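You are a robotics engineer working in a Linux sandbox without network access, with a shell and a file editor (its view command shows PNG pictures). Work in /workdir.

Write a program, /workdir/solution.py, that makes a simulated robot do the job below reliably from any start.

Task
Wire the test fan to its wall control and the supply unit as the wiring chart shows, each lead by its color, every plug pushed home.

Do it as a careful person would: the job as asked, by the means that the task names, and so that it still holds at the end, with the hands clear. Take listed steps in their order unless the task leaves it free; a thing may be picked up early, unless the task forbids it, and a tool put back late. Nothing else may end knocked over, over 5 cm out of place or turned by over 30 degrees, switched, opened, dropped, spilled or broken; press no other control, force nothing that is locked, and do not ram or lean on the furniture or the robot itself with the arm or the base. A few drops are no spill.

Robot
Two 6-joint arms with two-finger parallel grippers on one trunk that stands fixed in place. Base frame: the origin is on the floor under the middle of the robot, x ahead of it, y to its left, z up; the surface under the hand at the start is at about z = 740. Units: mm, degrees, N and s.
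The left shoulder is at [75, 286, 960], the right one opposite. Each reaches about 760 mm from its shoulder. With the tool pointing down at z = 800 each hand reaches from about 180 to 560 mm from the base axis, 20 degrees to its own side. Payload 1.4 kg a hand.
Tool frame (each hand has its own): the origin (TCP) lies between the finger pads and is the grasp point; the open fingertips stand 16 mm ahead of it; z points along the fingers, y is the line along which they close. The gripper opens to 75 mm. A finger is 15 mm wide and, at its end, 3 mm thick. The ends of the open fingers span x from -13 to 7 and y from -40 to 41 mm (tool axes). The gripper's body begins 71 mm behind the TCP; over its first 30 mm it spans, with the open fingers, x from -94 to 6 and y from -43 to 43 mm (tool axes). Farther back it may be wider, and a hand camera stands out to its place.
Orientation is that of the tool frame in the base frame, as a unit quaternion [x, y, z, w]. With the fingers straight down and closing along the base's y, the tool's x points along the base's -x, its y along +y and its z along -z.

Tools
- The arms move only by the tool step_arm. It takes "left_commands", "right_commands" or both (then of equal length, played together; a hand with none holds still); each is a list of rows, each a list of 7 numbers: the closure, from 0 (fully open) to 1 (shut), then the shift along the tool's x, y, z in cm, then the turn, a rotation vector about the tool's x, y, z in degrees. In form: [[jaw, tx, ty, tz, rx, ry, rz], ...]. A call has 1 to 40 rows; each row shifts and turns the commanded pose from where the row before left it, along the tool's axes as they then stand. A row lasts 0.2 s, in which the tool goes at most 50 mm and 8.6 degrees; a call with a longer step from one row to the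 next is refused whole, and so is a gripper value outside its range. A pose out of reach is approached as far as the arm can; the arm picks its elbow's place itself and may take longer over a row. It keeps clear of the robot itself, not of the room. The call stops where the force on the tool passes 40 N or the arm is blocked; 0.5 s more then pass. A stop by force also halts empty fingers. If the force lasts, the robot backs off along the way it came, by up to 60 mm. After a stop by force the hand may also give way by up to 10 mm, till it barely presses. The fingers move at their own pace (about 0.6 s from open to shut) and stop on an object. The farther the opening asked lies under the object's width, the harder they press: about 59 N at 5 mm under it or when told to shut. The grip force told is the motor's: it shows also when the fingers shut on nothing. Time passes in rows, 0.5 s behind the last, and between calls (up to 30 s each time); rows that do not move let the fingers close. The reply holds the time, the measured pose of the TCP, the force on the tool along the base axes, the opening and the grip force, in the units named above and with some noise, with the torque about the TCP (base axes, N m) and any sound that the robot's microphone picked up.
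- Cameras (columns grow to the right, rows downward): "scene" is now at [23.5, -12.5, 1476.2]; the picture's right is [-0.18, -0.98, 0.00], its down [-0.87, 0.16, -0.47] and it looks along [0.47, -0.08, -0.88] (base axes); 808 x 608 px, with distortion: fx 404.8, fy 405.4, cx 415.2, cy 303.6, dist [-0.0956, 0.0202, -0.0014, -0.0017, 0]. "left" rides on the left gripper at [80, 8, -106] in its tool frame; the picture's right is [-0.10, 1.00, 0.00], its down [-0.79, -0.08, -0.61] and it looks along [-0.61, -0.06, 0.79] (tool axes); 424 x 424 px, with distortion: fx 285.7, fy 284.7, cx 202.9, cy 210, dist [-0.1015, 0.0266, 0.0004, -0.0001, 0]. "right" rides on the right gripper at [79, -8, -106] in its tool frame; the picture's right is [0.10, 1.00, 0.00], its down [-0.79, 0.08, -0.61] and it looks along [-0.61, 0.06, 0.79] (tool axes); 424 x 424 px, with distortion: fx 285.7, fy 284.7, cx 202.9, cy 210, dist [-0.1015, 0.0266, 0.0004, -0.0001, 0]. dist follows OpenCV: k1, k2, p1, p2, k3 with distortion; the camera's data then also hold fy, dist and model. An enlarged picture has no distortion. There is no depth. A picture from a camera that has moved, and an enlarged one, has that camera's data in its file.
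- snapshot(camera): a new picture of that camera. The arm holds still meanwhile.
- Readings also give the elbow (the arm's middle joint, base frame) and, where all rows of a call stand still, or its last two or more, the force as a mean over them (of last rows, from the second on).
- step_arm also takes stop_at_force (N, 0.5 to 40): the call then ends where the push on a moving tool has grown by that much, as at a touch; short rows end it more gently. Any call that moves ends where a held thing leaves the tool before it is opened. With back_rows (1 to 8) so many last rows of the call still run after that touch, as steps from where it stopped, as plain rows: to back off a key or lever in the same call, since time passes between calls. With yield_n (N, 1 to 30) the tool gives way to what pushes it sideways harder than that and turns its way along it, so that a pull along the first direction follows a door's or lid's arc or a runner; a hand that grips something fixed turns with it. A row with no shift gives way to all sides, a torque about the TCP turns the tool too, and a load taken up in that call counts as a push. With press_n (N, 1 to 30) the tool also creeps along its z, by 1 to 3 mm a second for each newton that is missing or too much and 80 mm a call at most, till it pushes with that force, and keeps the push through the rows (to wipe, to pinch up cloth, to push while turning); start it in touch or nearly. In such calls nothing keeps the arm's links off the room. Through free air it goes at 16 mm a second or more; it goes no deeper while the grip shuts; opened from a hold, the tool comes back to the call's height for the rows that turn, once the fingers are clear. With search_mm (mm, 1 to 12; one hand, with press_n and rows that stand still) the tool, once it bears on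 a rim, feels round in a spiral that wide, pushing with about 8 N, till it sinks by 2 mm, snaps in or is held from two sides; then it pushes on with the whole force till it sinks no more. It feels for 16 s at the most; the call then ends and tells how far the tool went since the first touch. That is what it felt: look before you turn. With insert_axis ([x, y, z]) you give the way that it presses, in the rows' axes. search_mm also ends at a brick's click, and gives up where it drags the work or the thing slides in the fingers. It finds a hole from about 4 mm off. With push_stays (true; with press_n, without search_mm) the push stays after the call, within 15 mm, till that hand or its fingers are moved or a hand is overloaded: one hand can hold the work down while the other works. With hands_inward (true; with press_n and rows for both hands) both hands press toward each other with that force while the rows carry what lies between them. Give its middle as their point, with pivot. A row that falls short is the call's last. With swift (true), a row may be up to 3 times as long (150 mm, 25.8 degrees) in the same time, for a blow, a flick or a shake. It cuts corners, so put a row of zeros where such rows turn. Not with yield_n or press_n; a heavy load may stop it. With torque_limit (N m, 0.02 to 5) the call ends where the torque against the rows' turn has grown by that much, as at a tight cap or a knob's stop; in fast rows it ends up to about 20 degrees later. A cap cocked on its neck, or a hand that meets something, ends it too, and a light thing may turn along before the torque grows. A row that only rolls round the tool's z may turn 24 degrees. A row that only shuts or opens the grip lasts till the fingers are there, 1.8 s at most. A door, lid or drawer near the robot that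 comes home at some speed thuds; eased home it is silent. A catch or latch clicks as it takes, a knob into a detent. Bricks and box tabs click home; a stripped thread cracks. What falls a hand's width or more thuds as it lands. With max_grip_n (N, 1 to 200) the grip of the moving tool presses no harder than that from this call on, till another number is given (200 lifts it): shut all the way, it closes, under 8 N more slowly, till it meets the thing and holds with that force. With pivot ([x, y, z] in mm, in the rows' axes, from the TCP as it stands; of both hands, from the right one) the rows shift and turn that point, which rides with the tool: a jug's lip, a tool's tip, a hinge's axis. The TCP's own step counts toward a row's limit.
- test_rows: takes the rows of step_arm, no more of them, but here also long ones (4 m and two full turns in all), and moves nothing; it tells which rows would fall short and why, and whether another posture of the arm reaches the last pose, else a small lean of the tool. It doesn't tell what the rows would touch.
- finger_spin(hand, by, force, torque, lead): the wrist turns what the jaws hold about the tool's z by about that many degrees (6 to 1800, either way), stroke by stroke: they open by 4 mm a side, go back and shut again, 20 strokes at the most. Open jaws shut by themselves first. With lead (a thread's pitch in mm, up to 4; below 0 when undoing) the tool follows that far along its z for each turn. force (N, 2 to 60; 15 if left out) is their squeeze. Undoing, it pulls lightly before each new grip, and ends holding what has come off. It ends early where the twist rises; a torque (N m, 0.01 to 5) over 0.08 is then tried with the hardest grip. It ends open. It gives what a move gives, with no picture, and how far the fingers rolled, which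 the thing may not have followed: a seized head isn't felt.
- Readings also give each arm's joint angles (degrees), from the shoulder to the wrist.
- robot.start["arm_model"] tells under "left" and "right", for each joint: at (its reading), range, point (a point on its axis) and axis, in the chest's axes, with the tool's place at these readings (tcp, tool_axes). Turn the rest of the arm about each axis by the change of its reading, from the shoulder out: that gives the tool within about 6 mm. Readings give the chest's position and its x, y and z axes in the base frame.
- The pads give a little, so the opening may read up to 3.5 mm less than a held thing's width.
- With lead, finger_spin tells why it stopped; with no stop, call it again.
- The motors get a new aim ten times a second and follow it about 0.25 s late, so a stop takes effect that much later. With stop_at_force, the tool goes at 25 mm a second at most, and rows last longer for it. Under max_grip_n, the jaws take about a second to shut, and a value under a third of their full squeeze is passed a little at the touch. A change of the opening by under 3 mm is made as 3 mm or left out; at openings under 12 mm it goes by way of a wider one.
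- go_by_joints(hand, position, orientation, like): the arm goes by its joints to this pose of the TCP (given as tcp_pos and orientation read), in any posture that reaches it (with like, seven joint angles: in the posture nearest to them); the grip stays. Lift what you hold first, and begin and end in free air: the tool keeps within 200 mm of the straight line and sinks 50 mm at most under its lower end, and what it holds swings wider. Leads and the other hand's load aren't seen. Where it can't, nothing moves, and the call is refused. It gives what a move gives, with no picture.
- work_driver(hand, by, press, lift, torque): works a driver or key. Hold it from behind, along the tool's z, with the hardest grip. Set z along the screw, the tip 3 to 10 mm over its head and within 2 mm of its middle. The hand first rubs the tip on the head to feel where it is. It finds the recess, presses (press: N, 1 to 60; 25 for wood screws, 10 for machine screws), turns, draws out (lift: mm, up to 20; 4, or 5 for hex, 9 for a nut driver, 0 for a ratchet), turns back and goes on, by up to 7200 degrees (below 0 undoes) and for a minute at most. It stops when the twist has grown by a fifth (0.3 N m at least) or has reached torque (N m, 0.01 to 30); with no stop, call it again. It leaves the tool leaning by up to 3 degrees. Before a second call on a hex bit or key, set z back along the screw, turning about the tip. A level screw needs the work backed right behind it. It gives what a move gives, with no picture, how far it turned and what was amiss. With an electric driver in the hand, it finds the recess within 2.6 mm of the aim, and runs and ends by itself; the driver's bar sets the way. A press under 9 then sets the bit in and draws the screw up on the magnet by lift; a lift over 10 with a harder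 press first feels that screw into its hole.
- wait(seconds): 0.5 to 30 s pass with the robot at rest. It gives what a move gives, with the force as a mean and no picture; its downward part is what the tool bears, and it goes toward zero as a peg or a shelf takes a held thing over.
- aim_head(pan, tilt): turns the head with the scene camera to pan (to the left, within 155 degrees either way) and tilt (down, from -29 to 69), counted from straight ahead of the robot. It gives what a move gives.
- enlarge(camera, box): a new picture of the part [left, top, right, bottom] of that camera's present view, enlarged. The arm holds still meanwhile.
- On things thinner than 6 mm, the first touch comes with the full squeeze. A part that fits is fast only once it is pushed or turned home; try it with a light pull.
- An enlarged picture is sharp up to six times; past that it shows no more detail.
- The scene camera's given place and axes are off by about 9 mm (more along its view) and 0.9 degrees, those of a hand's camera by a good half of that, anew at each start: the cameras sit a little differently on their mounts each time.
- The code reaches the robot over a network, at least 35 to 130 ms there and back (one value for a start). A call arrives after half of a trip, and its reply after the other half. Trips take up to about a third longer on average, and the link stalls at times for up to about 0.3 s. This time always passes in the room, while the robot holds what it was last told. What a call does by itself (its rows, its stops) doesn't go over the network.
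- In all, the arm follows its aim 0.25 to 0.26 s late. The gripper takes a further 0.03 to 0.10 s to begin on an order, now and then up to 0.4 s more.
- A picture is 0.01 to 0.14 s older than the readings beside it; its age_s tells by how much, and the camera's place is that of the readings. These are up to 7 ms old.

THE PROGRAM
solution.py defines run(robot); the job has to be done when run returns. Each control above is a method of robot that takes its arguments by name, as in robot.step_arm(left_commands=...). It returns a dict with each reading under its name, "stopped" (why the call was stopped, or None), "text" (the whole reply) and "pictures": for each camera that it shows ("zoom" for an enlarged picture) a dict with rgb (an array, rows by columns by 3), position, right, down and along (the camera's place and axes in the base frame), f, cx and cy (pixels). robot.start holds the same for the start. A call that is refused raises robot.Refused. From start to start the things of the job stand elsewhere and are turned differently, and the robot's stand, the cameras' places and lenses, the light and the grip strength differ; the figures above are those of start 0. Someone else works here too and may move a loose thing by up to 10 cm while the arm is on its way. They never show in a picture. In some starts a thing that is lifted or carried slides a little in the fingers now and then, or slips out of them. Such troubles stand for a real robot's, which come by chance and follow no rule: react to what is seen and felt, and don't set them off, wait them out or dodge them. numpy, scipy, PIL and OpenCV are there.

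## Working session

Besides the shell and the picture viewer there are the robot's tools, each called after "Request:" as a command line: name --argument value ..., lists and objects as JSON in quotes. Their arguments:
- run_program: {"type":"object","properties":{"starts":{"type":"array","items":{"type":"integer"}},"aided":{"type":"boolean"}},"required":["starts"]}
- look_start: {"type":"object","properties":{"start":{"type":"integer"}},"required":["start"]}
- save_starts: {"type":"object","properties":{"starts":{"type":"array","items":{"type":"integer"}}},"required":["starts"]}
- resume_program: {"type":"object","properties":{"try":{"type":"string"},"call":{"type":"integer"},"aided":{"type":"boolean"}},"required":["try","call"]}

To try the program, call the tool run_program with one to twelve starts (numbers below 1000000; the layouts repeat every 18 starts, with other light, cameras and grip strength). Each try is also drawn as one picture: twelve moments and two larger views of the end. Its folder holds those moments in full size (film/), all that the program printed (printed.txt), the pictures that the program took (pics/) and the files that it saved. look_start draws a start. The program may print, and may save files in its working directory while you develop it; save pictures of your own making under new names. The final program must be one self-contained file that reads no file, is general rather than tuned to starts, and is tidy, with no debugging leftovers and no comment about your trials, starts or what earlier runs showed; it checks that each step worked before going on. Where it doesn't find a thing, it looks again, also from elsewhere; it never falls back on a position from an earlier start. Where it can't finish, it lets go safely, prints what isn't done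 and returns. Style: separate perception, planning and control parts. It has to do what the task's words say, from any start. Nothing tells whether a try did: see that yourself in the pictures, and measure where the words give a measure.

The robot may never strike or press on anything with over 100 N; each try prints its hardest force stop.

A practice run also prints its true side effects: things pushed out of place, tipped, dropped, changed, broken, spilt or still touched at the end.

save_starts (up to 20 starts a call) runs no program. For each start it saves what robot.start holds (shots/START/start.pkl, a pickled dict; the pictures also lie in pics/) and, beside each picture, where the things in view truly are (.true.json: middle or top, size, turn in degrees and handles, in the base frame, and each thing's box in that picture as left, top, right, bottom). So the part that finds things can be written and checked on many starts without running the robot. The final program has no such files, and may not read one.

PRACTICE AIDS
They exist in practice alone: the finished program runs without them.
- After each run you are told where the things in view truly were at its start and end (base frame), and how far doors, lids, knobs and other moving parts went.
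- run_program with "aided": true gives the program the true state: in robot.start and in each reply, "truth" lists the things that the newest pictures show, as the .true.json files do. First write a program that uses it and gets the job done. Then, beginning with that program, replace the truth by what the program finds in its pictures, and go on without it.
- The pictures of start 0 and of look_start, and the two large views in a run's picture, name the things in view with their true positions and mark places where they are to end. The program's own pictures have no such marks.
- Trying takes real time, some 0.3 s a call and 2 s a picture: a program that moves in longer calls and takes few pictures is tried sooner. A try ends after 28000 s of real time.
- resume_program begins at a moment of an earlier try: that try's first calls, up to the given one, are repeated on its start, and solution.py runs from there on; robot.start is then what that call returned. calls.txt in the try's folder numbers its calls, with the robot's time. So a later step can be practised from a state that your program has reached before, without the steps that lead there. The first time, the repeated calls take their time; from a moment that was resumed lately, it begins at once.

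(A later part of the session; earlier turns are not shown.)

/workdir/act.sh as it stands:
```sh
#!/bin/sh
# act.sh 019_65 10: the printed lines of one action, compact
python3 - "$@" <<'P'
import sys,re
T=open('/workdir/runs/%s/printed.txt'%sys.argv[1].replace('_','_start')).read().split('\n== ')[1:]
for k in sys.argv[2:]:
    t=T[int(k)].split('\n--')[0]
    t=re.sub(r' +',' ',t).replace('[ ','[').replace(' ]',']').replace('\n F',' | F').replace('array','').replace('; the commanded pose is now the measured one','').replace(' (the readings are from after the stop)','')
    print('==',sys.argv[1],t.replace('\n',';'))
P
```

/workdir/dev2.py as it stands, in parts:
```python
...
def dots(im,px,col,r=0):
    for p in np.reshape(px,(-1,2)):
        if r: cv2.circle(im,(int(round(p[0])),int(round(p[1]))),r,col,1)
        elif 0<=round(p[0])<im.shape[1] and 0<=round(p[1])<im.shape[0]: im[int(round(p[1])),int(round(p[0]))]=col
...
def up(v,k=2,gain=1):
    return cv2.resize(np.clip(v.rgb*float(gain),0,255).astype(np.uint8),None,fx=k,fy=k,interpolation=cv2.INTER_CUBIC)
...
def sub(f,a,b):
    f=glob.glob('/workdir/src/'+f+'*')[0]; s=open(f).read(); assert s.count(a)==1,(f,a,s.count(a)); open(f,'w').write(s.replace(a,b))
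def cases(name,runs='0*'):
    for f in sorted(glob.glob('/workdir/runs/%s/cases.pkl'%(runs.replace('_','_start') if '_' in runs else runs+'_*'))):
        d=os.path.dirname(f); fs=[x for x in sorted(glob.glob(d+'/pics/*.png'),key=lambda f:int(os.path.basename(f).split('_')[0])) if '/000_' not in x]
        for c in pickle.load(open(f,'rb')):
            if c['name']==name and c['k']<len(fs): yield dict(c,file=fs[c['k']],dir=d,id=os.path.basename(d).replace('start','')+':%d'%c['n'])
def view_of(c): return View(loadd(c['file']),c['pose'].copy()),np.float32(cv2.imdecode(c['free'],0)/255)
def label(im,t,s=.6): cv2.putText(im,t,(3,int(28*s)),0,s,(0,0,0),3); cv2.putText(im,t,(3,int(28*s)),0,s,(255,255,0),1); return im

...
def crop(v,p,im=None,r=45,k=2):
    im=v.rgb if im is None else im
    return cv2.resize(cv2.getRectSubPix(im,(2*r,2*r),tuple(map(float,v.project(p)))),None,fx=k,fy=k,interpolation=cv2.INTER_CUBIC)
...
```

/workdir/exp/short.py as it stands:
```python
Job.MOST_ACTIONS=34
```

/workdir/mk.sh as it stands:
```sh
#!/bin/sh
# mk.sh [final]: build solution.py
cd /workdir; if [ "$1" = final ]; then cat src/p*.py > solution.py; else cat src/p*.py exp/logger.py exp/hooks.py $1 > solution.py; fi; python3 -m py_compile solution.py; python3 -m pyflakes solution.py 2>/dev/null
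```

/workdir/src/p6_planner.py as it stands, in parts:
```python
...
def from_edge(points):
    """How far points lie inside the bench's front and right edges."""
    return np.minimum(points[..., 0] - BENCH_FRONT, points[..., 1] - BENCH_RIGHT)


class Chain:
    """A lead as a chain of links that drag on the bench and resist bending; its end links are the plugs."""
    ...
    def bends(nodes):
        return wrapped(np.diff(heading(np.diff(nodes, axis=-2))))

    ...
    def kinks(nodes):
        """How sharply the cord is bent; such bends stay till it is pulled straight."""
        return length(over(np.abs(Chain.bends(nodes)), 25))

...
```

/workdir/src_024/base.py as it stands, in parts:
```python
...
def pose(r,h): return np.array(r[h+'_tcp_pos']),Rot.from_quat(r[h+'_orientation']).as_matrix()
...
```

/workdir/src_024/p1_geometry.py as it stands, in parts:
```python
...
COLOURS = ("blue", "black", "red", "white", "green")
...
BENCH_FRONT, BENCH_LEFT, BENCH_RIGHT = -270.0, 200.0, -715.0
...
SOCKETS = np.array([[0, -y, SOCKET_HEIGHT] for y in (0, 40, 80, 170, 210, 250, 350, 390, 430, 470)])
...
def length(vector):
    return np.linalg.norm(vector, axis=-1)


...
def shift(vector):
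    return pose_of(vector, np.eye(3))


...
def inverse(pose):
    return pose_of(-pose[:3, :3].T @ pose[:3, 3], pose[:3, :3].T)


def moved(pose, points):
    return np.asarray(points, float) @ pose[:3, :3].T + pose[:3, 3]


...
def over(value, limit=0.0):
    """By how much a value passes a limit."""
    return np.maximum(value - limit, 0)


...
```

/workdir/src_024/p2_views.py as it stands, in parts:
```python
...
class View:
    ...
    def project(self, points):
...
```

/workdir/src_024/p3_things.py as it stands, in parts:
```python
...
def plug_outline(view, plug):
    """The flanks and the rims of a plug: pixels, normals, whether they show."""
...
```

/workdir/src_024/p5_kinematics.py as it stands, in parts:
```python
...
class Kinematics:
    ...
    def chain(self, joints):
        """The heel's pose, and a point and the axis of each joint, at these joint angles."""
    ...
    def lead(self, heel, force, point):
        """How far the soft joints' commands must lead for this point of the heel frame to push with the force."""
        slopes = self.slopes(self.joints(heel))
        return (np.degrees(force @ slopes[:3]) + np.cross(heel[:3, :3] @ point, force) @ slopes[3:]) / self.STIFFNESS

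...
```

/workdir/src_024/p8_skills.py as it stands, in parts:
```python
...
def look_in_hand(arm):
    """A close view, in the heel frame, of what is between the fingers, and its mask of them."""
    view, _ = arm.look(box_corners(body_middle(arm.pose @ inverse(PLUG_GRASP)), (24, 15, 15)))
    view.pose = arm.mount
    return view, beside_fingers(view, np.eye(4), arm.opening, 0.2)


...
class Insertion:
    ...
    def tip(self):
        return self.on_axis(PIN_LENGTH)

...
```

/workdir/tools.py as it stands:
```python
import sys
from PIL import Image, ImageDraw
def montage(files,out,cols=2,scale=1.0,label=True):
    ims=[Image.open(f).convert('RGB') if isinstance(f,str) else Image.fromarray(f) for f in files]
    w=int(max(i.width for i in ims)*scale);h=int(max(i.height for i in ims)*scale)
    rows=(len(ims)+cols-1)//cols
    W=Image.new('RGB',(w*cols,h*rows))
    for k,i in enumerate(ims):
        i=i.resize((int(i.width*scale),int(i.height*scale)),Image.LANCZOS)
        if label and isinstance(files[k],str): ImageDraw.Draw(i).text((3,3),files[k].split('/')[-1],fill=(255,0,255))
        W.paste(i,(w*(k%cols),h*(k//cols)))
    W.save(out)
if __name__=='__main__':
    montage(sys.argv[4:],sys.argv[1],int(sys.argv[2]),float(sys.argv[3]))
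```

View /workdir/pics/m.png

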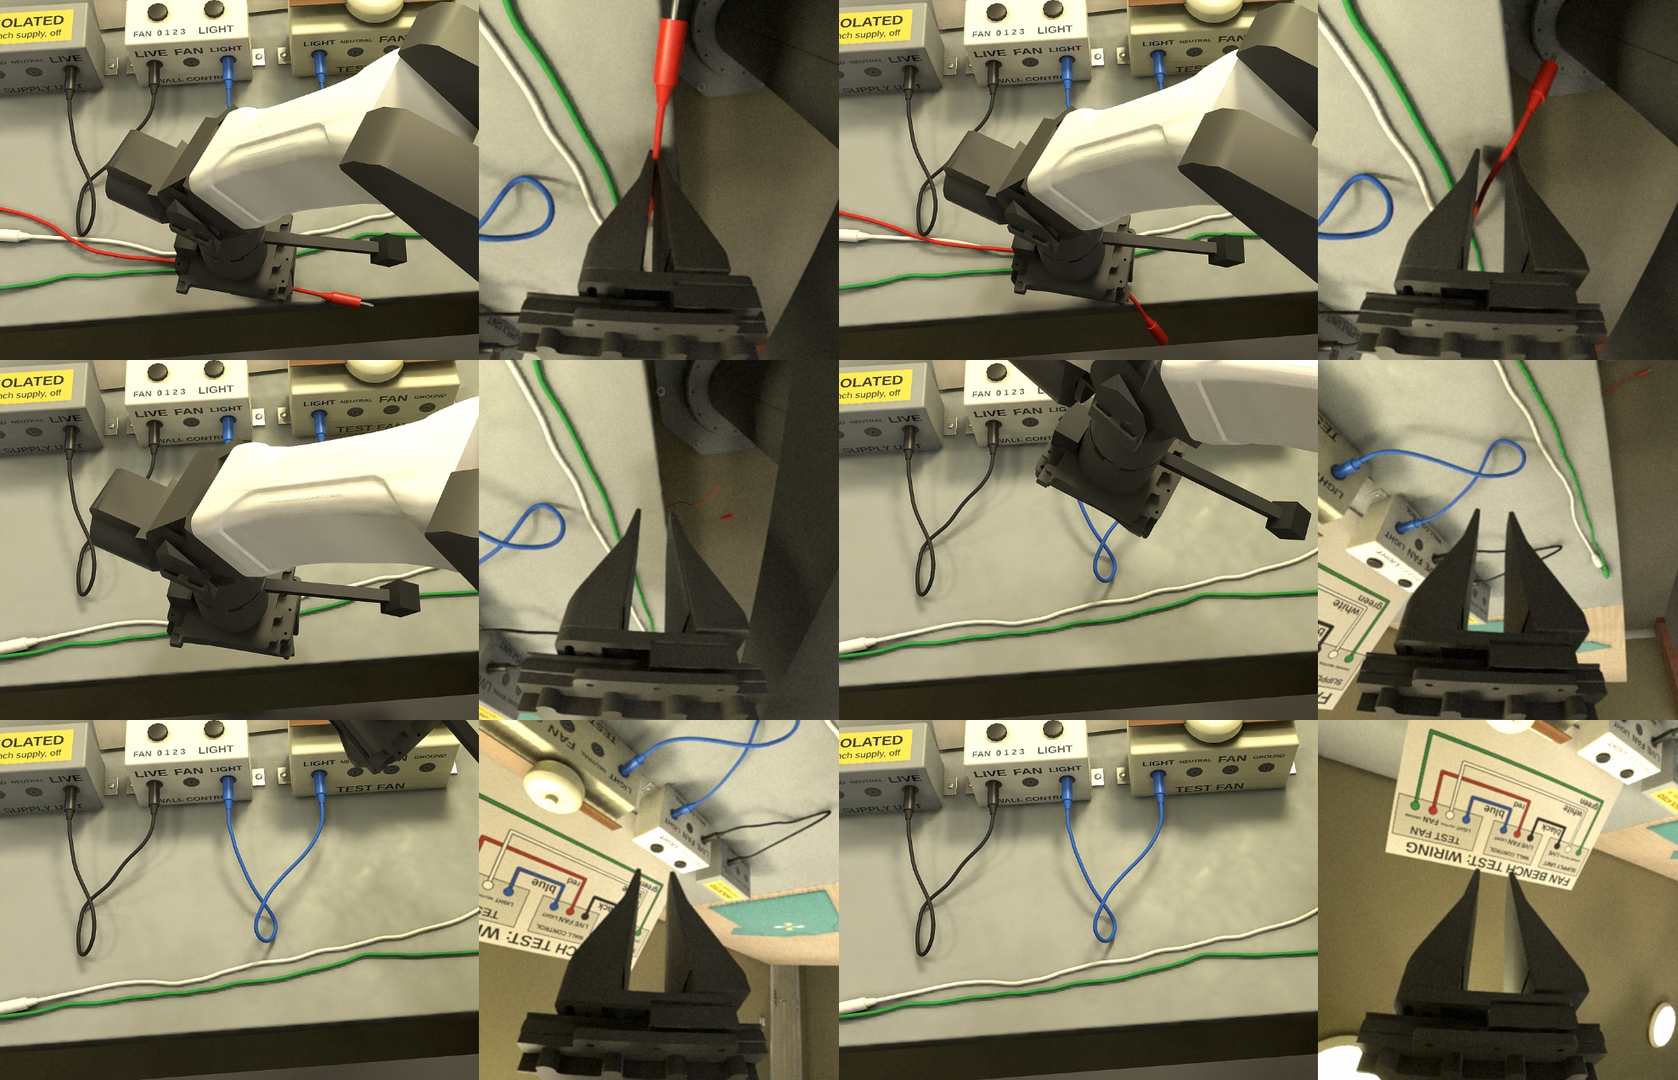

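```bash
cd /workdir && cat > /tmp/e.py <<'E'
import sys; sys.path.insert(0,'/workdir'); from ed import sub
sub('p6','''                costs += length(Chain.bends(nodes) - Chain.bends(chain.nodes)) / 2 + Chain.kinks(nodes) - Chain.kinks(chain.nodes)
''','''                costs += length(Chain.bends(nodes) - Chain.bends(chain.nodes)) / 2 + Chain.kinks(nodes) - Chain.kinks(chain.nodes)
                costs += 1.5 * len(lead.loose) ** 2 * chain.edgeward(nodes)
''')
sub('p6','''    def middle(self, link):''','''    def edgeward(self, nodes):
        """How far any of these nodes has gone into the strip along the edges, from where a lead may slide off."""
        return over(np.minimum(from_edge(self.nodes), 80), from_edge(nodes)).max(-1)

    def middle(self, link):''')
sub('p6','(laid[:, 0, 3] > BENCH_FRONT + 25)','(from_edge(laid[:, :3, 3]) > 40)')
E
python3 /tmp/e.py; ./act.sh 025_168 11 | cut -c1-5000; ./act.sh 025_168 12 | cut -c1-3500
```

```text
== 025_168 440 t555 PlugIn right black ->2 roll 30 from [-205. -86.] 133; 443 sight (([-4.2, 3.5, 0.]), ([0., 0., -4.])); 445 sight (([-7.3, 7.8, 0.]), ([0., 0., 4.])); 451 touch z 1.0 lag -8.7; 452 in hand [6.9 1.8 0.9] [0. 6.9 0.]; 458 touch z 1.4 lag -7.7; 459 in hand [4. 2.9 0.3] [-0. 5.4 -1.8]; 466 touch z 1.2 lag -8.3; 467 in hand [-3.4 0.7 0.9] [-0. 7.5 0.4]; width 10.9; 468 learn 4 [8.4 -7.5 -1.6] [0. 0. 0.]; 478 learn 0.5 [-0.4 0.6 -0.9] [-0.1 -0.3 0.3]; 479 in hand [1.5 0.4 0.1] [-0. 0.6 0.1]; 481 in hand [3.5 0.7 -0.3] [0. 0.3 0.5]; 482 d -15.9 [0.6 -1.2] rear [-0.3 2.5] lag 3; 484 d -11.8 [-0. -0.3] rear [-0.7 2.3] lag 2; 486 d -7.8 [0.9 1.2] rear [0.3 2.9] lag 2; 488 d -7.5 [0.1 -0.4] rear [-0.5 1.3] lag 2; 490 d -4.8 [-0.2 0.4] rear [-0.7 1.5] lag 1; 492 d -3.0 [-0.2 0.7] rear [-0.6 1.3] lag 2; 494 d -0.8 [-0.1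 -1.2] rear [-0.4 -1.1] lag 2; 496 d 2.3 [0.2 0.9] rear [0. 0.4] lag 1; 498 d 4.0 [-0.2 -0.7] rear [-0.3 -1.6] lag 2; 500 d 5.7 [-0.1 0.] rear [-0.2 -1.3] lag 2; 502 d 8.5 [0.4 0.8] rear [0.4 -1.1] lag 1; 504 d 10.3 [-0.1 -0.6] rear [-0.1 -2.9] lag 2; 506 d 11.4 [-0.4 -1.2] rear [-0.4 -3.6] lag 3; 508 d 11.3 [0.1 -2.3] rear [0.1 -4.3] lag 5; 510 d 11.4 [0.1 -2.3] rear [0.1 -4.4] lag 5 | F [4.5 -0. 0.6] ; 512 d 4.6 [-0. -2.2] rear [-0.1 -3.] lag 33 | F [4.5 0. 1.2] ; 514 d 4.6 [-0.1 -1.9] rear [-0.1 -2.8] lag 37 | F [9. 0. 0.] ; 516 d 4.7 [-0.1 -1.8] rear [-0. -2.6] lag 64 | F [12. 0. 1.1] ; 518 d 4.8 [-0.2 -1.7] rear [-0. -2.4] lag 88 | F [15. 0. 2.1] ; 520 d 4.9 [-0.2 -1.7] rear [0. -2.3] lag 111;At socket 3: the pin isn't in the hole.; 523 d 4.5 [-1.6 2.6] rear [-1.1 2.2] lag 2; 528 learn 0.5 [2.3 -1.7 -1.5] [-0.3 -0.2 -0.3]; 529 in hand [4.6 0.9 -0.3] [-0. -0.8 0.1]; 531 in hand [3.7 0.6 -0.2] [-0. -0.3 -0.2]; 532 d -18.3 [1. -0.5] rear [0.4 4.1] lag 2; 534 d -14.6 [1.9 0.4] rear [1.5 4.] lag 2; 536 d -11.9 [-0.6 -0.2] rear [-0.9 2.8] lag 2; 538 d -7.3 [-0.5 0.] rear [-0.7 2.] lag 1; 540 d -5.3 [0.3 -0.2] rear [0.3 1.3] lag 1; 542 d -3.1 [0. 0.1] rear [0.1 1.2] lag 1; 544 d -1.5 [-0.3 -0.6] rear [-0.2 0.] lag 2; 546 d 0.7 [0.4 -0.1] rear [0.6 0.1] lag 2; 548 d 2.7 [0.6 0.2] rear [0.9 -0.1] lag 2; 550 d 5.3 [-0.3 0.6] rear [0.1 -0.3] lag 2; 552 d 7.2 [-0.3 -0.3] rear [0.2 -1.6] lag 2; 554 d 9.7 [-1.6 -0.3] rear [-1. -2.2] lag 2; 556 d 10.6 [-0.2 0.4] rear [0.5 -1.7] lag 2; 558 d 11.6 [0.7 -0.3] rear [1.4 -2.4] lag 3; 560 d 11.5 [0.3 -1.9] rear [0.9 -3.9] lag 5 | F [9. 0. 0.] ; 562 d 4.8 [0.4 -2.3] rear [0.4 -3.] lag 62 | F [12. -0.2 1.4] ; 564 d 4.9 [0.4 -2.2] rear [0.5 -2.9] lag 90 | F [15. -0.4 2.7] ; 566 d 4.9 [0.3 -2.1] rear [0.4 -2.7] lag 113;At socket 3: the pin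 isn't in the hole.; 569 d 4.0 [-2.4 1.6] rear [-1.9 1.4] lag 3; 574 learn 0.5 [2.4 -1. -0.7] [-0.2 0. -0.6]; 575 in hand [5.1 0.5 -0.6] [0. 1. -1.9]; 577 in hand [-1.4 0.3 0.2] [0. 6.2 0.6]; 578 d -17.8 [4.5 0.3] rear [3.2 4.1] lag 2; 580 d -13.4 [0.5 1.6] rear [-0.4 4.5] lag 1; 582 d -10.5 [-0.5 -1.2] rear [-1.3 1.2] lag 2; 584 d -7.1 [0.7 -0.] rear [0.1 1.5] lag 2; 586 d -4.7 [-0.2 0.5] rear [-0.7 1.6] lag 2; 588 d -2.5 [-0.6 -0.1] rear [-0.9 0.6] lag 1; 590 d -0.0 [-0.5 -0.2] rear [-0.6 -0.] lag 1; 592 d 1.8 [-0.1 -1.] rear [-0. -1.3] lag 2; 594 d 4.5 [-0.4 -0.2] rear [-0.2 -1.1] lag 1; 596 d 6.4 [0. 0.6] rear [0.4 -0.7] lag 2; 598 d 8.1 [0.7 -0.3] rear [1.2 -1.9] lag 2; 600 d 10.3 [0.4 0.6] rear [1. -1.4] lag 2; 602 d 12.5 [-0.6 -0.3] rear [0.1 -2.7] lag 2; 604 d 13.0 [-0.4 -1.4] rear [0.3 -3.8] lag 4; 606 d 13.0 [0.3 -2.8] rear [0.9 -5.] lag 6 | F [4.5 -0. 0.6] ; 608 d 4.6 [0.2 -2.7] rear [0.4 -3.4] lag 32 | F [4.5 -0.1 1.2] ; 610 d 4.6 [0.1 -2.3] rear [0.2 -3.] lag 37 | F [4.5 -0. 1.8] ; 612 d 4.5 [-0. -2.] rear [0.2 -2.7] lag 40 | F [9. 0. 0.] ; 614 d 4.7 [-0.1 -1.8] rear [0.2 -2.4] lag 64 | F [12. -0.1 1.] ; 616 d 4.8 [-0. -1.7] rear [0.2 -2.4] lag 87 | F [15. -0.2 2.] ; 618 d 4.7 [-0.1 -1.6] rear [0.1 -2.1] lag 109;At socket 3: the pin isn't in the hole.; 621 d 2.2 [-1.5 1.4] rear [-1.2 1.8] lag 4;With the black lead: the black plug doesn't go into its socket.; gaps - - - -2.0 - -1.5 -1.5 - - -
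== 025_168 642 t724 PlugIn left black ->2 roll 50 from [-106. -79.] 34; 645 sight (([3.1, 4.9, 0.]), ([0., 0., -1.])); 647 sight (([5.5, 3.5, 0.]), ([0., 0., 1.])); 652 touch z 0.2 lag -7.7; 653 in hand [5.1 0.1 1.6] [0. 11.2 0.2]; 661 touch z 0.4 lag -7.6; 662 in hand [-1.8 0.1 1.] [-0. 8. -0.3]; width 10.9; 663 learn 4 [-2.1 -7.3 -0.] [0. 0. 0.]; 669 learn 0.5 [1.1 1. 0.5] [-0.2 -0. -0.1]; 670 in hand [-6. -0.6 0.7] [0. 13.7 -0.1]; 672 in hand [-3.5 -0.5 0.1] [0. 13.4 0.1]; 673 d -12.4 [-0.6 2.7] rear [-0.4 3.1] lag 1; 675 d -8.5 [-0.7 0.4] rear [-0.5 0.7] lag 0; 677 d -4.7 [0.4 -0.3] rear [0.6 -0.3] lag 0; 679 d -3.2 [-0.3 0.5] rear [-0.2 0.6] lag 1; 681 d -1.1 [-0.8 0.4] rear [-0.7 0.3] lag 1; 683 d 1.3 [0. -1.1] rear [0.2 -1.2] lag 1; 685 d 3.4 [-0.1 0.5] rear [-0. 0.1] lag 1; 687 d 4.3 [-0.7 -0.5] rear [-0.5 -0.8] lag 3; 689 d 3.9 [-1.3 -1.2] rear [-0.9 -1.4] lag 5 | F [9. 0. 0.] ; 691 d 3.9 [-1.4 -1.3] rear [-1.1 -1.5] lag 29 | F [12. 0.4 0.6] ; 693 d 3.7 [-1.4 -1.4] rear [-0.9 -1.4] lag 40 | F [15. 0.7 1.1] ; 695 d 3.7 [-1.4 -1.4] rear [-0.8 -1.4] lag 50;At socket 3: the pin isn't in the hole.; 698 d 2.5 [-1.4 -2.3] rear [-0.4 -2.] lag 1; 703 learn 0.5 [0.8 1.8 0.4] [0.1 -0.3 0.]; 704 in hand [-3.9 -0.7 0.2] [0. 14.1 -0.2]; 706 in hand [0.3 -0.5 -0.8] [-0. 13.4 0.]; 707 d -10.3 [0.8 2.9] rear [0.8 2.9] lag 1; 709 d -7.5 [-0. 0.4] rear [0.2 0.5] lag 2; 711 d -5.3 [-0.2 0.1] rear [-0. -0.] lag 1; 713 d -2.7 [-0.3 1.1] rear [-0.1 0.8] lag 1; 715 d -1.1 [-0.6 -0.3] rear [-0.5 -0.6] lag 2; 717 d 1.7 [-0.5 -0.3] rear [-0.4 -0.8] lag 1; 719 d 3.2 [0. 0.4] rear [0.1 -0.2] lag 1; 721 d 5.1 [-0.3 -0.] rear [-0.2 -0.7] lag 2; 723 d 7.4 [-0.2 -0.2] rear [-0.1 -0.9] lag 2; 725 d 7.4 [-1.2 -1.2] rear [-1. -1.9] lag 4; 727 d 7.2 [-1.4 -1.5] rear [-1. -2.1] lag 5; 729 d 7.3 [-1.2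 -2.2] rear [-0.7 -2.5] lag 5 | F [4.5 0.3 0.5] ; 731 d 4.6 [-1. -2.1] rear [-0.9 -2.3] lag 14 | F [4.5 0.5 1.1] ; 733 d 4.4 [-1. -2.1] rear [-0.7 -2.2] lag 17 | F [4.5 0.7 1.6] ; 735 d 4.5 [-0.9 -2.2] rear [-0.5 -2.2] lag 18 | F [4.5 0.9 2.2] ; 737 d 4.4 [-0.9 -2.2] rear [-0.6 -2.2] lag 20 | F [4.5 1.1 2.8] ; 739 d 4.2 [-1. -2.1] rear [-0.8 -2.2] lag 21 | F [4.5 1.5 3.3] ; 741 d 4.3 [-0.9 -2.1] rear [-0.7 -2.1] lag 23 | F [9. 0. 0.] ; 743 d 5.5 [-0.7 -2.8] rear [-0.3 -2.9] lag 29 | F [12. 0.1 1.3] ; 745 d 8.9 [-0.5 -3.8] rear [-0.2 -4.1] lag 38 | F [15. 0.2 3.3] ; 747 d 10.8 [-0.5 -3.5] rear [-0. -3.6] lag 54 | F [18. 0.2 5.] ; 749 d 11.0 [-0.5 -3.5] rear [0.1 -3.5] lag 66 | F [20. 0.2 5.] ; 751 d 11.2 [-0.5 -3.4] rear [0.1 -3.4] lag 72 | F [22. 0.2 5.] ; 753 d 11.5 [-0.5 -3.3] rear [0.1 -3.3] lag 77 | F [24. 0.1 5.] ; 755 d 11.8 [-0.4 -3.3] rear [0.3 -3.3] lag 81 | F [26. -0. 5.] ; 757 d 11.9 [-0.5 -3.1] rear [0.2 -3.2] lag 86 | F [28. -0.1 5.] ; 759 d 12.1 [-0.5 -3.] rear [0.2 -3.1] lag 90;At socket 3: the left arm didn't get there: stopped in row 2 (left hand): the arm was blocked.; 763 d 11.5 [-0.6 -2.9] rear [0.7 -2.7] lag 0; LEFT 2 NOT snapped 11.5; gaps - - 2.5 -2.0 - -1.5 -1.5 - - -
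```

```bash
cd /workdir && cat pv.py; cat > /tmp/a.py <<'E'
exec(open('/workdir/dev2.py').read())
ims=[]
for c in cases('fit_plug_in_hand','025_168'):
    if c['n'] in(467,479,481,577,672,706):
        v,free=view_of(c); im=up(v,1,1.6); px,_,sh=plug_outline(v,c['result']); dots(im,px[sh],(255,0,0)); dots(im,v.project(moved(c['result'],X*14)),(0,255,0),3); ims.append(label(im,c['id']))
for c in cases('track_sockets','025_168'):
    if c['n'] in(494,504,520,600,689,723):
        v,free=view_of(c); ims.append(label(crop(v,SOCKETS[2]-X*5,up(v,1,1.8),71,3)[:424,:424].copy(),c['id']))
montage(ims,'/workdir/pics/m.png',4,1)
E
python3 /tmp/a.py
```

```text
# python3 pv.py cols scale 015_1:55,57 ...: pictures by call number, with recorded fits drawn
exec(open('/workdir/dev2.py').read())
ims=[]
for a in sys.argv[3:]:
    r,ns=a.split(':'); C={c['n']:c for nm in('sight_plug','sight_leads','fit_plug_in_hand','find_sockets','track_sockets') for c in cases(nm,r)}
    for n in map(int,ns.split(',')):
        c=C[min(C,key=lambda k:abs(k-n))]; v,free=view_of(c); im=np.uint8(np.clip(v.rgb*(120/v.rgb.mean()),0,255)); res=c['result']
        if c['name'] in('sight_plug','fit_plug_in_hand'):
            if res is not None: px,_,sh=plug_outline(v,res); dots(im,px[sh],(0,255,0),1)
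        elif c['name']=='sight_leads':
            w=np.zeros(3) if res is None else res
            for l in c['args'][0]: dots(im,v.project(Lead(*l).marks+w),COL[l[0]],2)
            dots(im,v.project(c['args'][2]+w),(255,255,255),12)
        else:
            if res is not None: v.pose=res@v.pose
            dots(im,v.project(SOCKETS[:,None]+9*RING_WAYS[::3]),(255,0,0) if res is None else (0,255,0),1)
        ims.append(label(im,c['id'][4:]+(' None' if res is None else ''),.8))
montage(ims,'/workdir/pics/m.png',int(sys.argv[1]),float(sys.argv[2]))
```

View /workdir/pics/m.png

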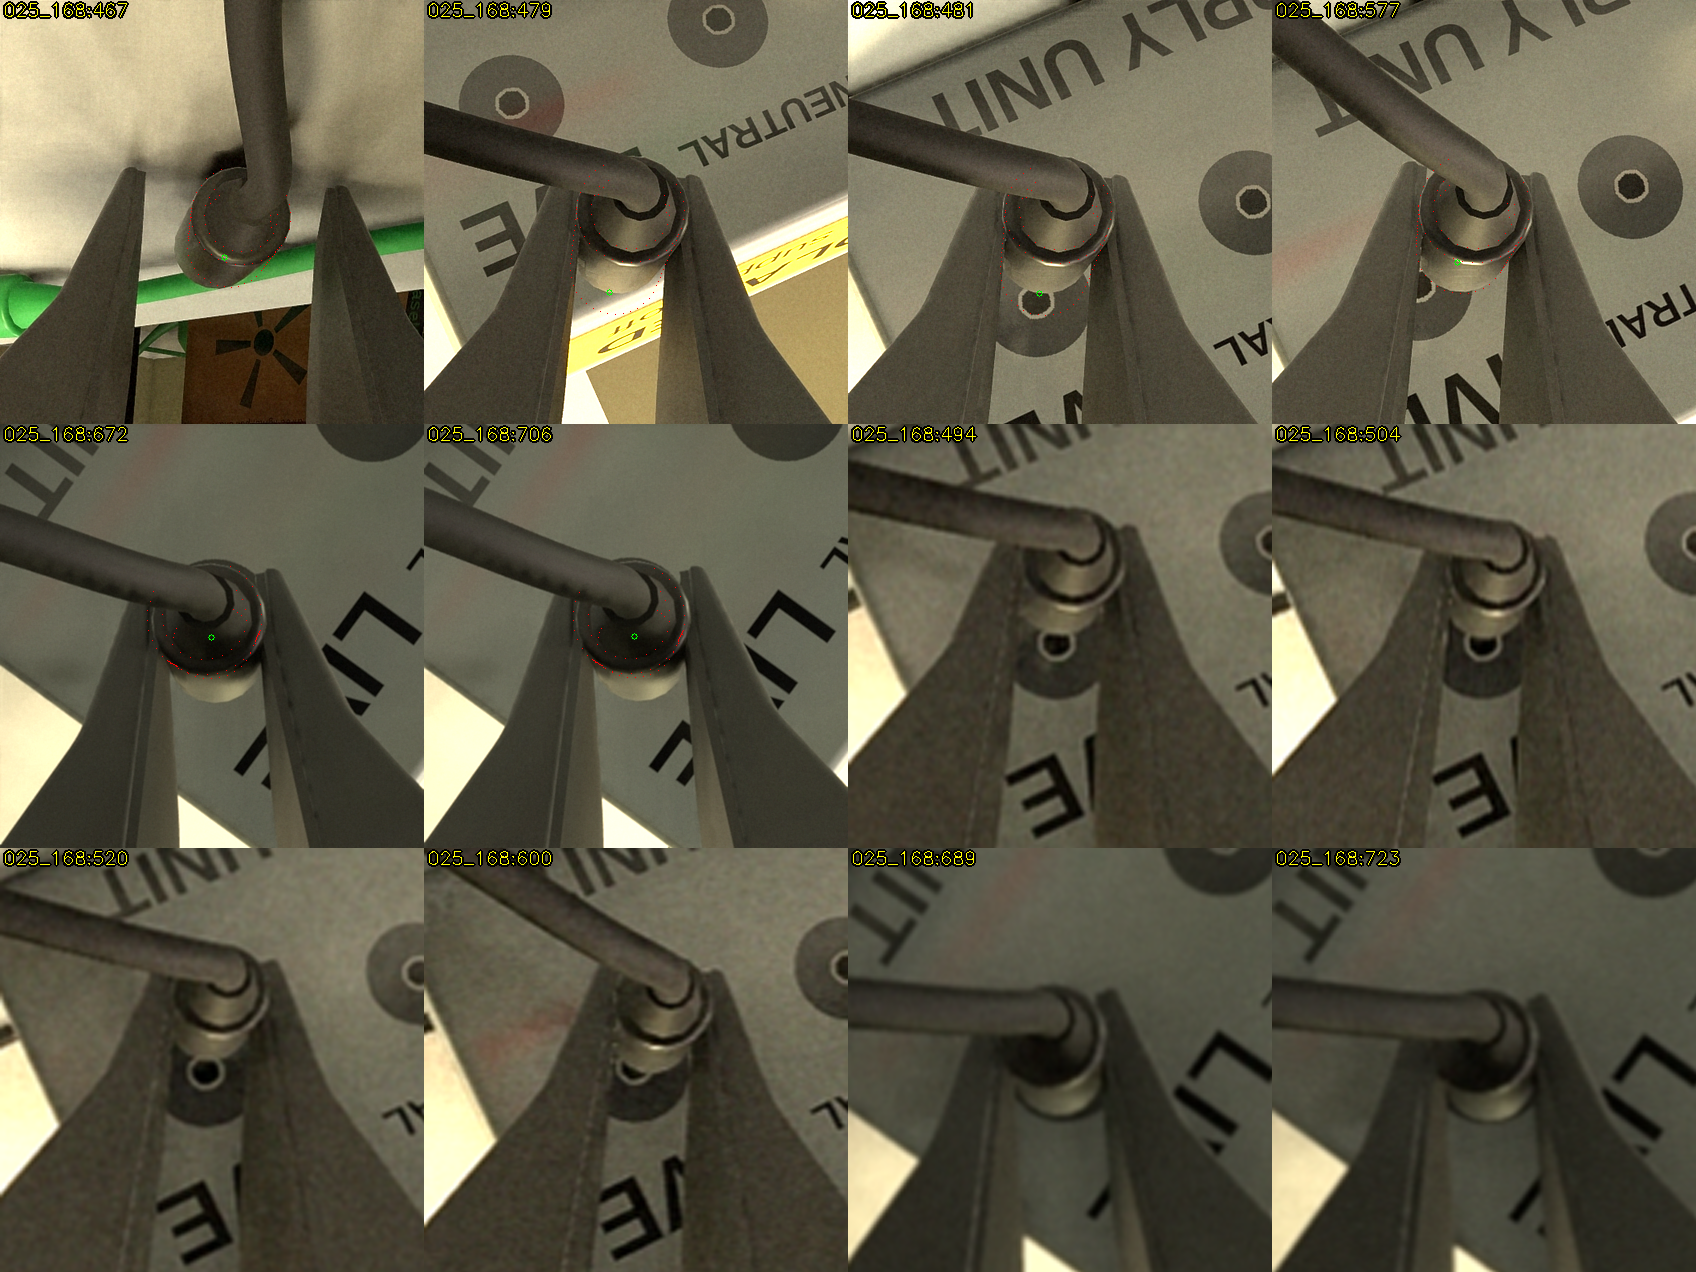

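```bash
cd /workdir && for r in 017 019 020 021 024 025; do python3 sm.py $r; done > /tmp/all.txt; grep -o '<[^>]*>' /tmp/all.txt | sed 's/(the read.*//; s/left //; s/right //; s/black\|blue\|red\|white\|green/C/' | sort | uniq -c | sort -rn; grep -c . /tmp/all.txt; python3 - <<'E'
for l in open('/tmp/all.txt'):
    p=l.split(' | ')
    for a in p[1:]:
        if "pin " in a: print(p[0][3:],a[:200])
E
```

```text
     84 <force on the tool passed its limit at 40 N 
     60 <All ten plugs are home>
     44 <UNSEEN>
     30 <fingers don't get down beside the C plug>
     20 <out of reach>
     14 <no plug shows between the fingers>
     14 <fingers missed the C lead>
     13 <While laying a plug down: the out of reach>
     11 <pin isn't in the hole>
     11 <arm was blocked>
     11 <While carrying a lead: the cord has come taut>
      6 <Giving up: no way shows to get at the remaining plugs>
      5 <pin doesn't reach the socket>
      4 <fingers didn't close on the C plug alone>
      3 <arm was blocked (hand on something outside)>
      3 <C plug doesn't go into its socket>
      2 <plug doesn't snap in>
      2 <held thing the tool>
      2 <fingertips don't meet the bench>
      1 <pin doesn't find the hole>
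      1 <force on the tool passed its limit at 48 N 
      1 <cord has come taut>
      1 <While parking: the arm didn't get back: stopped (right>
      1 <While lifting the hand: the out of reach>
72
017_start36 6/355 r6 <pin isn't in the hole> <right force on the tool passed its limit at 40 N (the readin> NOT 9.4
017_start37 12/667 r7 <pin isn't in the hole> <right force on the tool passed its limit at 40 N (the readin> NOT 9.0
017_start46 13/693 r1 <pin doesn't find the hole> <pin isn't in the hole> <white plug doesn't go into its socket>
019_start76 28/1293 r8 <pin isn't in the hole> 22N ok <All ten plugs are home>

020_start95 16/674 l4 <pin doesn't reach the socket> NOT 11.4
020_start95 28/1367 l0 <pin doesn't reach the socket> <pin doesn't reach the socket> <pin doesn't reach the socket> <green plug doesn't go into its socket>
020_start95 29/1580 l0 <pin doesn't reach the socket> NOT 11.5
021_start121 12/591 r7 <pin isn't in the hole> <right arm was blocked> NOT 3.5
024_start154 7/386 l8 <pin isn't in the hole> 18N <left force on the tool passed its limit at 40 N (the reading> ok
024_start163 14/685 [black:114??]l6 <pin isn't in the hole> 20N 22N ok
025_start168 11/440 r2 <pin isn't in the hole> <pin isn't in the hole> <pin isn't in the hole> <black plug doesn't go into its socket>
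025_start168 12/642 l2 <pin isn't in the hole> <left arm was blocked> NOT 11.5
```

```bash
cd /workdir && cat > /tmp/e.py <<'E'
import sys; sys.path.insert(0,'/workdir'); from ed import sub
sub('p8','''        self.plug, self.snaps = plug, arm.link.snaps
''','''        self.plug, self.as_taken, self.snaps, self.stalled_at = plug, plug, arm.link.snaps, -np.inf
''')
sub('p8','''        A shadow's edge may pass for the plug's rim, so where they differ on its pitch, the earlier pitch decides.
        """
        looks, earlier = [look_in_hand(self.arm)], self.plug
''','''        A shadow's edge may pass for the plug's rim, so where they differ on its pitch, the pitch as taken decides.
        """
        looks = [look_in_hand(self.arm)]
''')
sub('p8','inverse(earlier) @ fit','inverse(self.as_taken) @ fit')
sub('p8','''        """Bring the pin to the socket along the camera's line of sight, where its distance doesn't matter."""
''','''        """Bring the pin to the socket along the camera's line of sight, where its distance doesn't matter.

        If it stalls no deeper than in an attempt that failed, it stands on the unit's face.
        """
''')
sub('p8','''                self.plug = self.plug @ shift(self.sight * (np.clip(self.tip[0], -1, 4.5) - self.tip[0]))
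                return
''','''                deepest = 4.5 if self.arm.pose[0, 3] > self.stalled_at + 2.5 else 0
                self.plug = self.plug @ shift(self.sight * (np.clip(self.tip[0], -1, deepest) - self.tip[0]))
                self.stalled_at = self.arm.pose[0, 3]
                return
''')
E
python3 /tmp/e.py; python3 - <<'E'
from collections import Counter
for key in ("out of reach","get down","no plug shows","UNSEEN","blocked","held thing"):
    c=Counter()
    for l in open('/tmp/all.txt'):
        p=l.split(' | ')
        for a in p[1:]:
            if key in a: c[p[0][3:].replace('start','')]+=1
    print(key,dict(c))
E
python3 sq.py 4 .68 025_173:0,2,3,5,6,8,9,10,11,12,13,14,15,17
```

```text
out of reach {'017_39': 1, '017_40': 8, '017_50': 1, '017_58': 4, '019_62': 1, '020_94': 1, '020_109': 1, '020_112': 1, '021_115': 1, '021_123': 1}
get down {'017_36': 1, '017_39': 2, '017_43': 2, '017_46': 2, '017_51': 1, '017_55': 1, '019_60': 2, '019_63': 3, '019_66': 4, '019_70': 2, '019_76': 1, '019_77': 2, '020_81': 1, '020_109': 2, '021_116': 1, '024_147': 1, '024_149': 1, '025_176': 1}
no plug shows {'017_39': 1, '017_55': 1, '019_77': 2, '020_95': 2, '020_109': 1, '021_115': 1, '024_146': 1, '024_147': 2, '024_148': 2, '025_181': 1}
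UNSEEN {'017_40': 1, '017_43': 2, '017_58': 3, '019_62': 1, '019_67': 1, '019_70': 1, '019_77': 2, '020_95': 9, '021_114': 1, '021_121': 18, '024_148': 1, '024_163': 1, '025_168': 1, '025_173': 2}
blocked {'017_55': 1, '019_60': 1, '019_65': 1, '019_76': 1, '020_95': 1, '020_109': 3, '021_121': 1, '024_149': 1, '025_168': 1, '025_173': 1}
held thing {'020_78': 1, '021_117': 1}
```

View /workdir/pics/m.png

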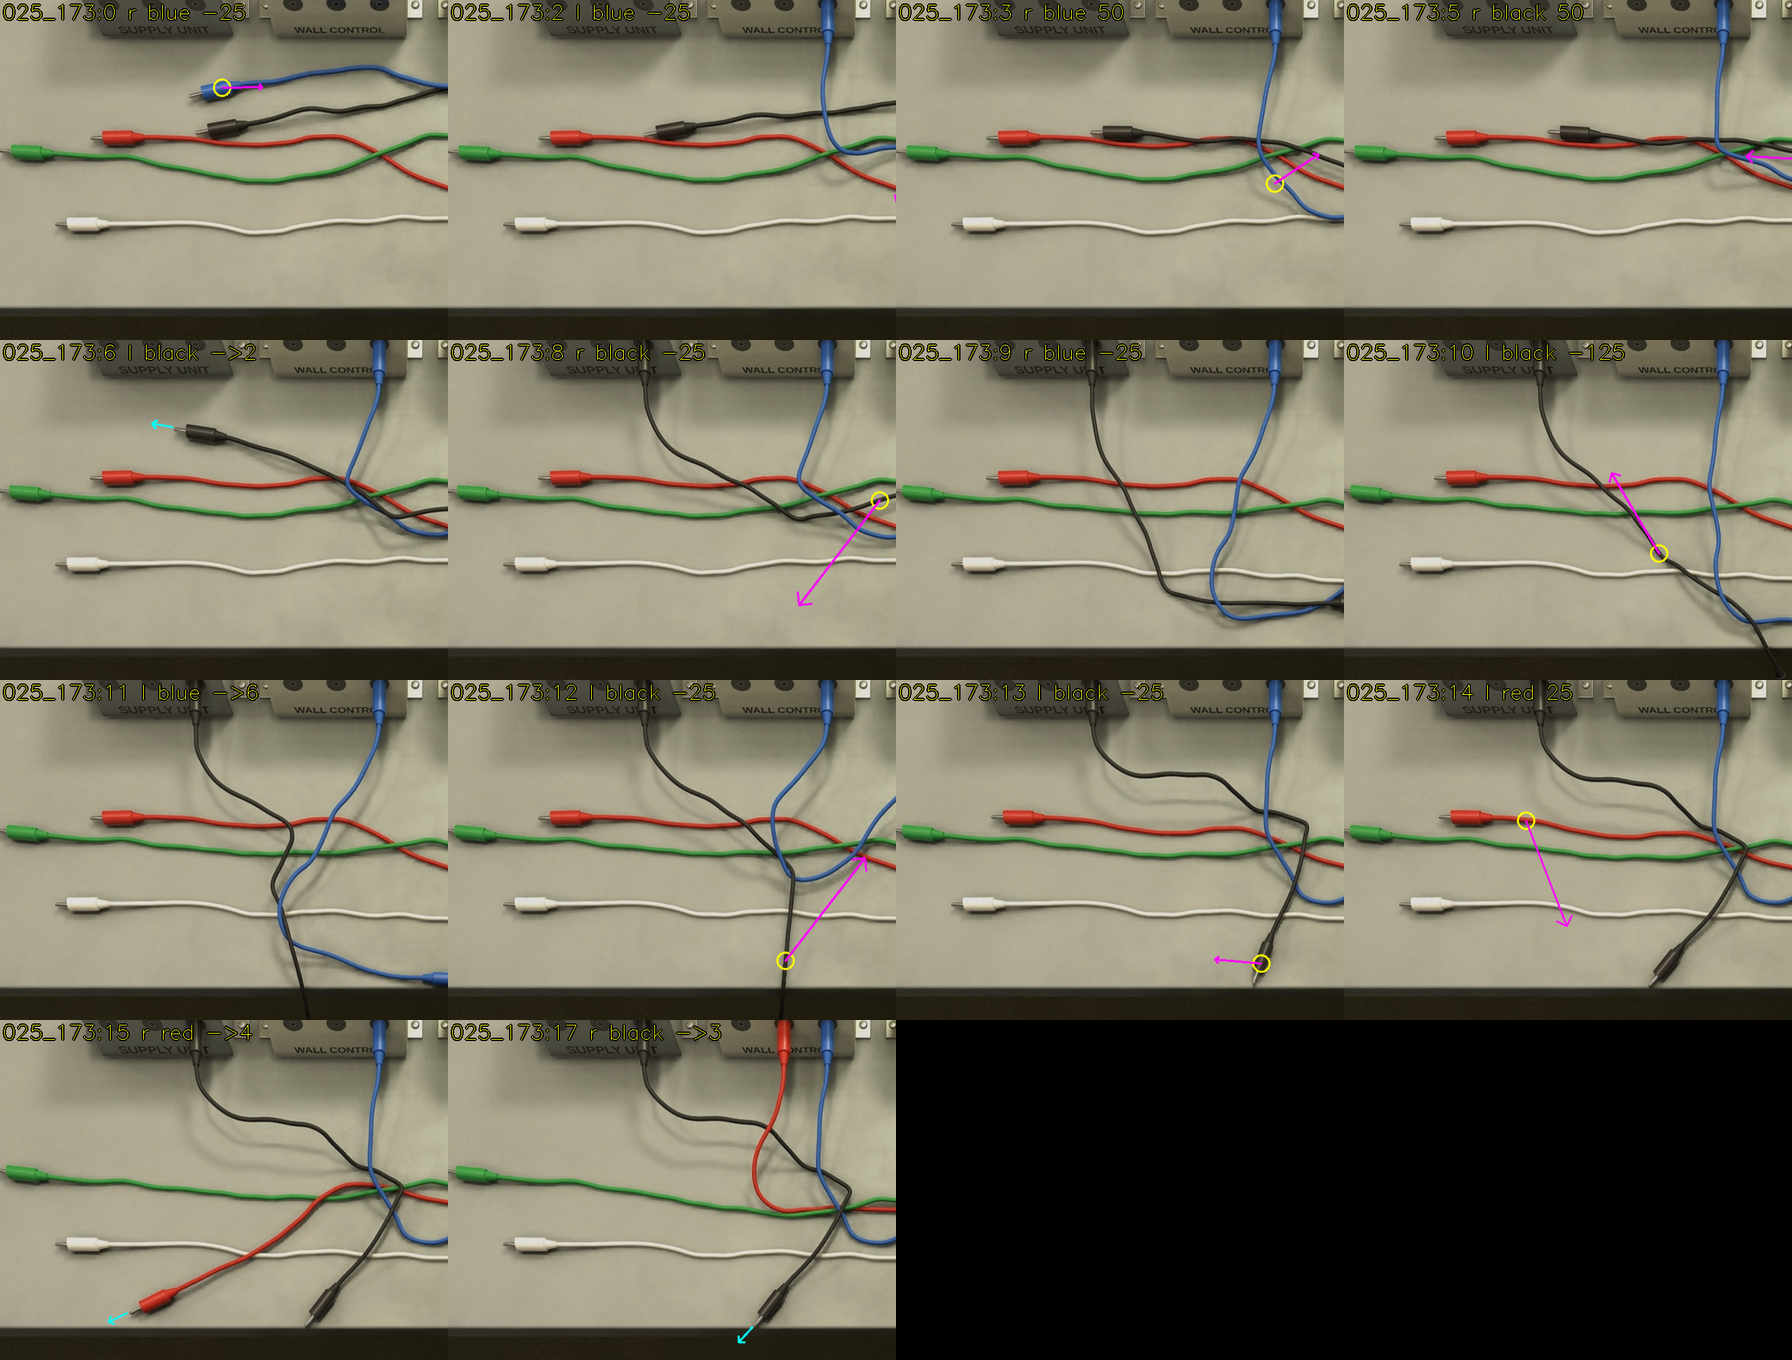

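```bash
cd /workdir && cat > /tmp/e.py <<'E'
import sys; sys.path.insert(0,'/workdir'); from ed import sub
sub('p6','''        the bench is early, but after any that it could tip off. One that is begun goes on, unless a short loose
        lead lies on it. A lead that has given trouble waits for a while.
        """
        ends, rank = self.chains[lead.colour].nodes[[0, 1, -2, -1]], COLOURS.index(lead.colour)
''','''        the bench is early, but after any that it could tip off. One that lies under a short loose lead waits for
        it; else the one handled last goes on. A lead that has given trouble waits for a while.
        """
        ends, rank, unplugged = self.chains[lead.colour].nodes[[0, 1, -2, -1]], COLOURS.index(lead.colour), len(lead.loose) == 2
''')
sub('p6','elif len(lead.loose) == 2 and self.from_brink','elif unplugged and self.from_brink')
sub('p6','elif covered and from_edge','elif unplugged and covered and from_edge')
E
python3 /tmp/e.py; python3 exp/t_plan.py 2>&1 | cut -c1-150 | awk '/^==/{printf "\n%s: ",$2;next} /link/{n=split($0,a," at ");printf "%s~ ",a[1];next} {printf "%s",$0}' | tr -s ' '; ./mk.sh exp/short.py; rm -rf runs/013_* runs/015_*/pics runs/016_*/pics
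```

```text
0: left blue~ left blue~ l6 r5 r2 r3 left red~ l8 r4 r1 r7 r0 r9 6s
1: left black~ left red~ right red~ left red~ right red~ l8 r4 left blue~ l6 r5 r2 l3 r7 r1 r0 r9 9s
2: left blue~ left blue~ l6 l5 right black~ r2 left black~ l3 l4 right red~ l8 r1 right white~ l7 r9 left green~ l0 9s
3: left blue~ l6 left blue~ l5 r2 right black~ r3 l8 left red~ r4 l7 l1 r9 l0 5s
4: right blue~ r5 r6 right black~ right black~ r2 right black~ r3 right red~ r4 r8 right white~ r1 right white~ right white~ r7 r0 right green~ r9 12s
6: left blue~ l6 l5 right black~ left black~ r3 r2 left red~ l8 r4 l1 right white~ l7 r9 left green~ l0 9s
9: right blue~ r5 r6 r2 right black~ r3 left red~ left red~ r8 left red~ r4 r1 r7 r0 r9 7s
11: right blue~ l6 left blue~ left blue~ l5 left black~ l2 right black~ r3 l8 l4 l1 l7 l0 right green~ l9 11s
12: r5 right blue~ r6 right black~ left black~ r2 l3 l4 l8 l1 l7 r9 r0 5s
13: l6 left blue~ r5 l3 l2 l4 l8 l7 l1 l0 l9 3s
15: left blue~ right blue~ l6 left blue~ l5 r3 left black~ l2 left red~ r4 right red~ right red~ r8 l7 r1 l0 r9 8s
16: left blue~ l6 l5 right black~ left black~ r3 r2 r4 r8 r1 r7 r9 left green~ l0 7s
```

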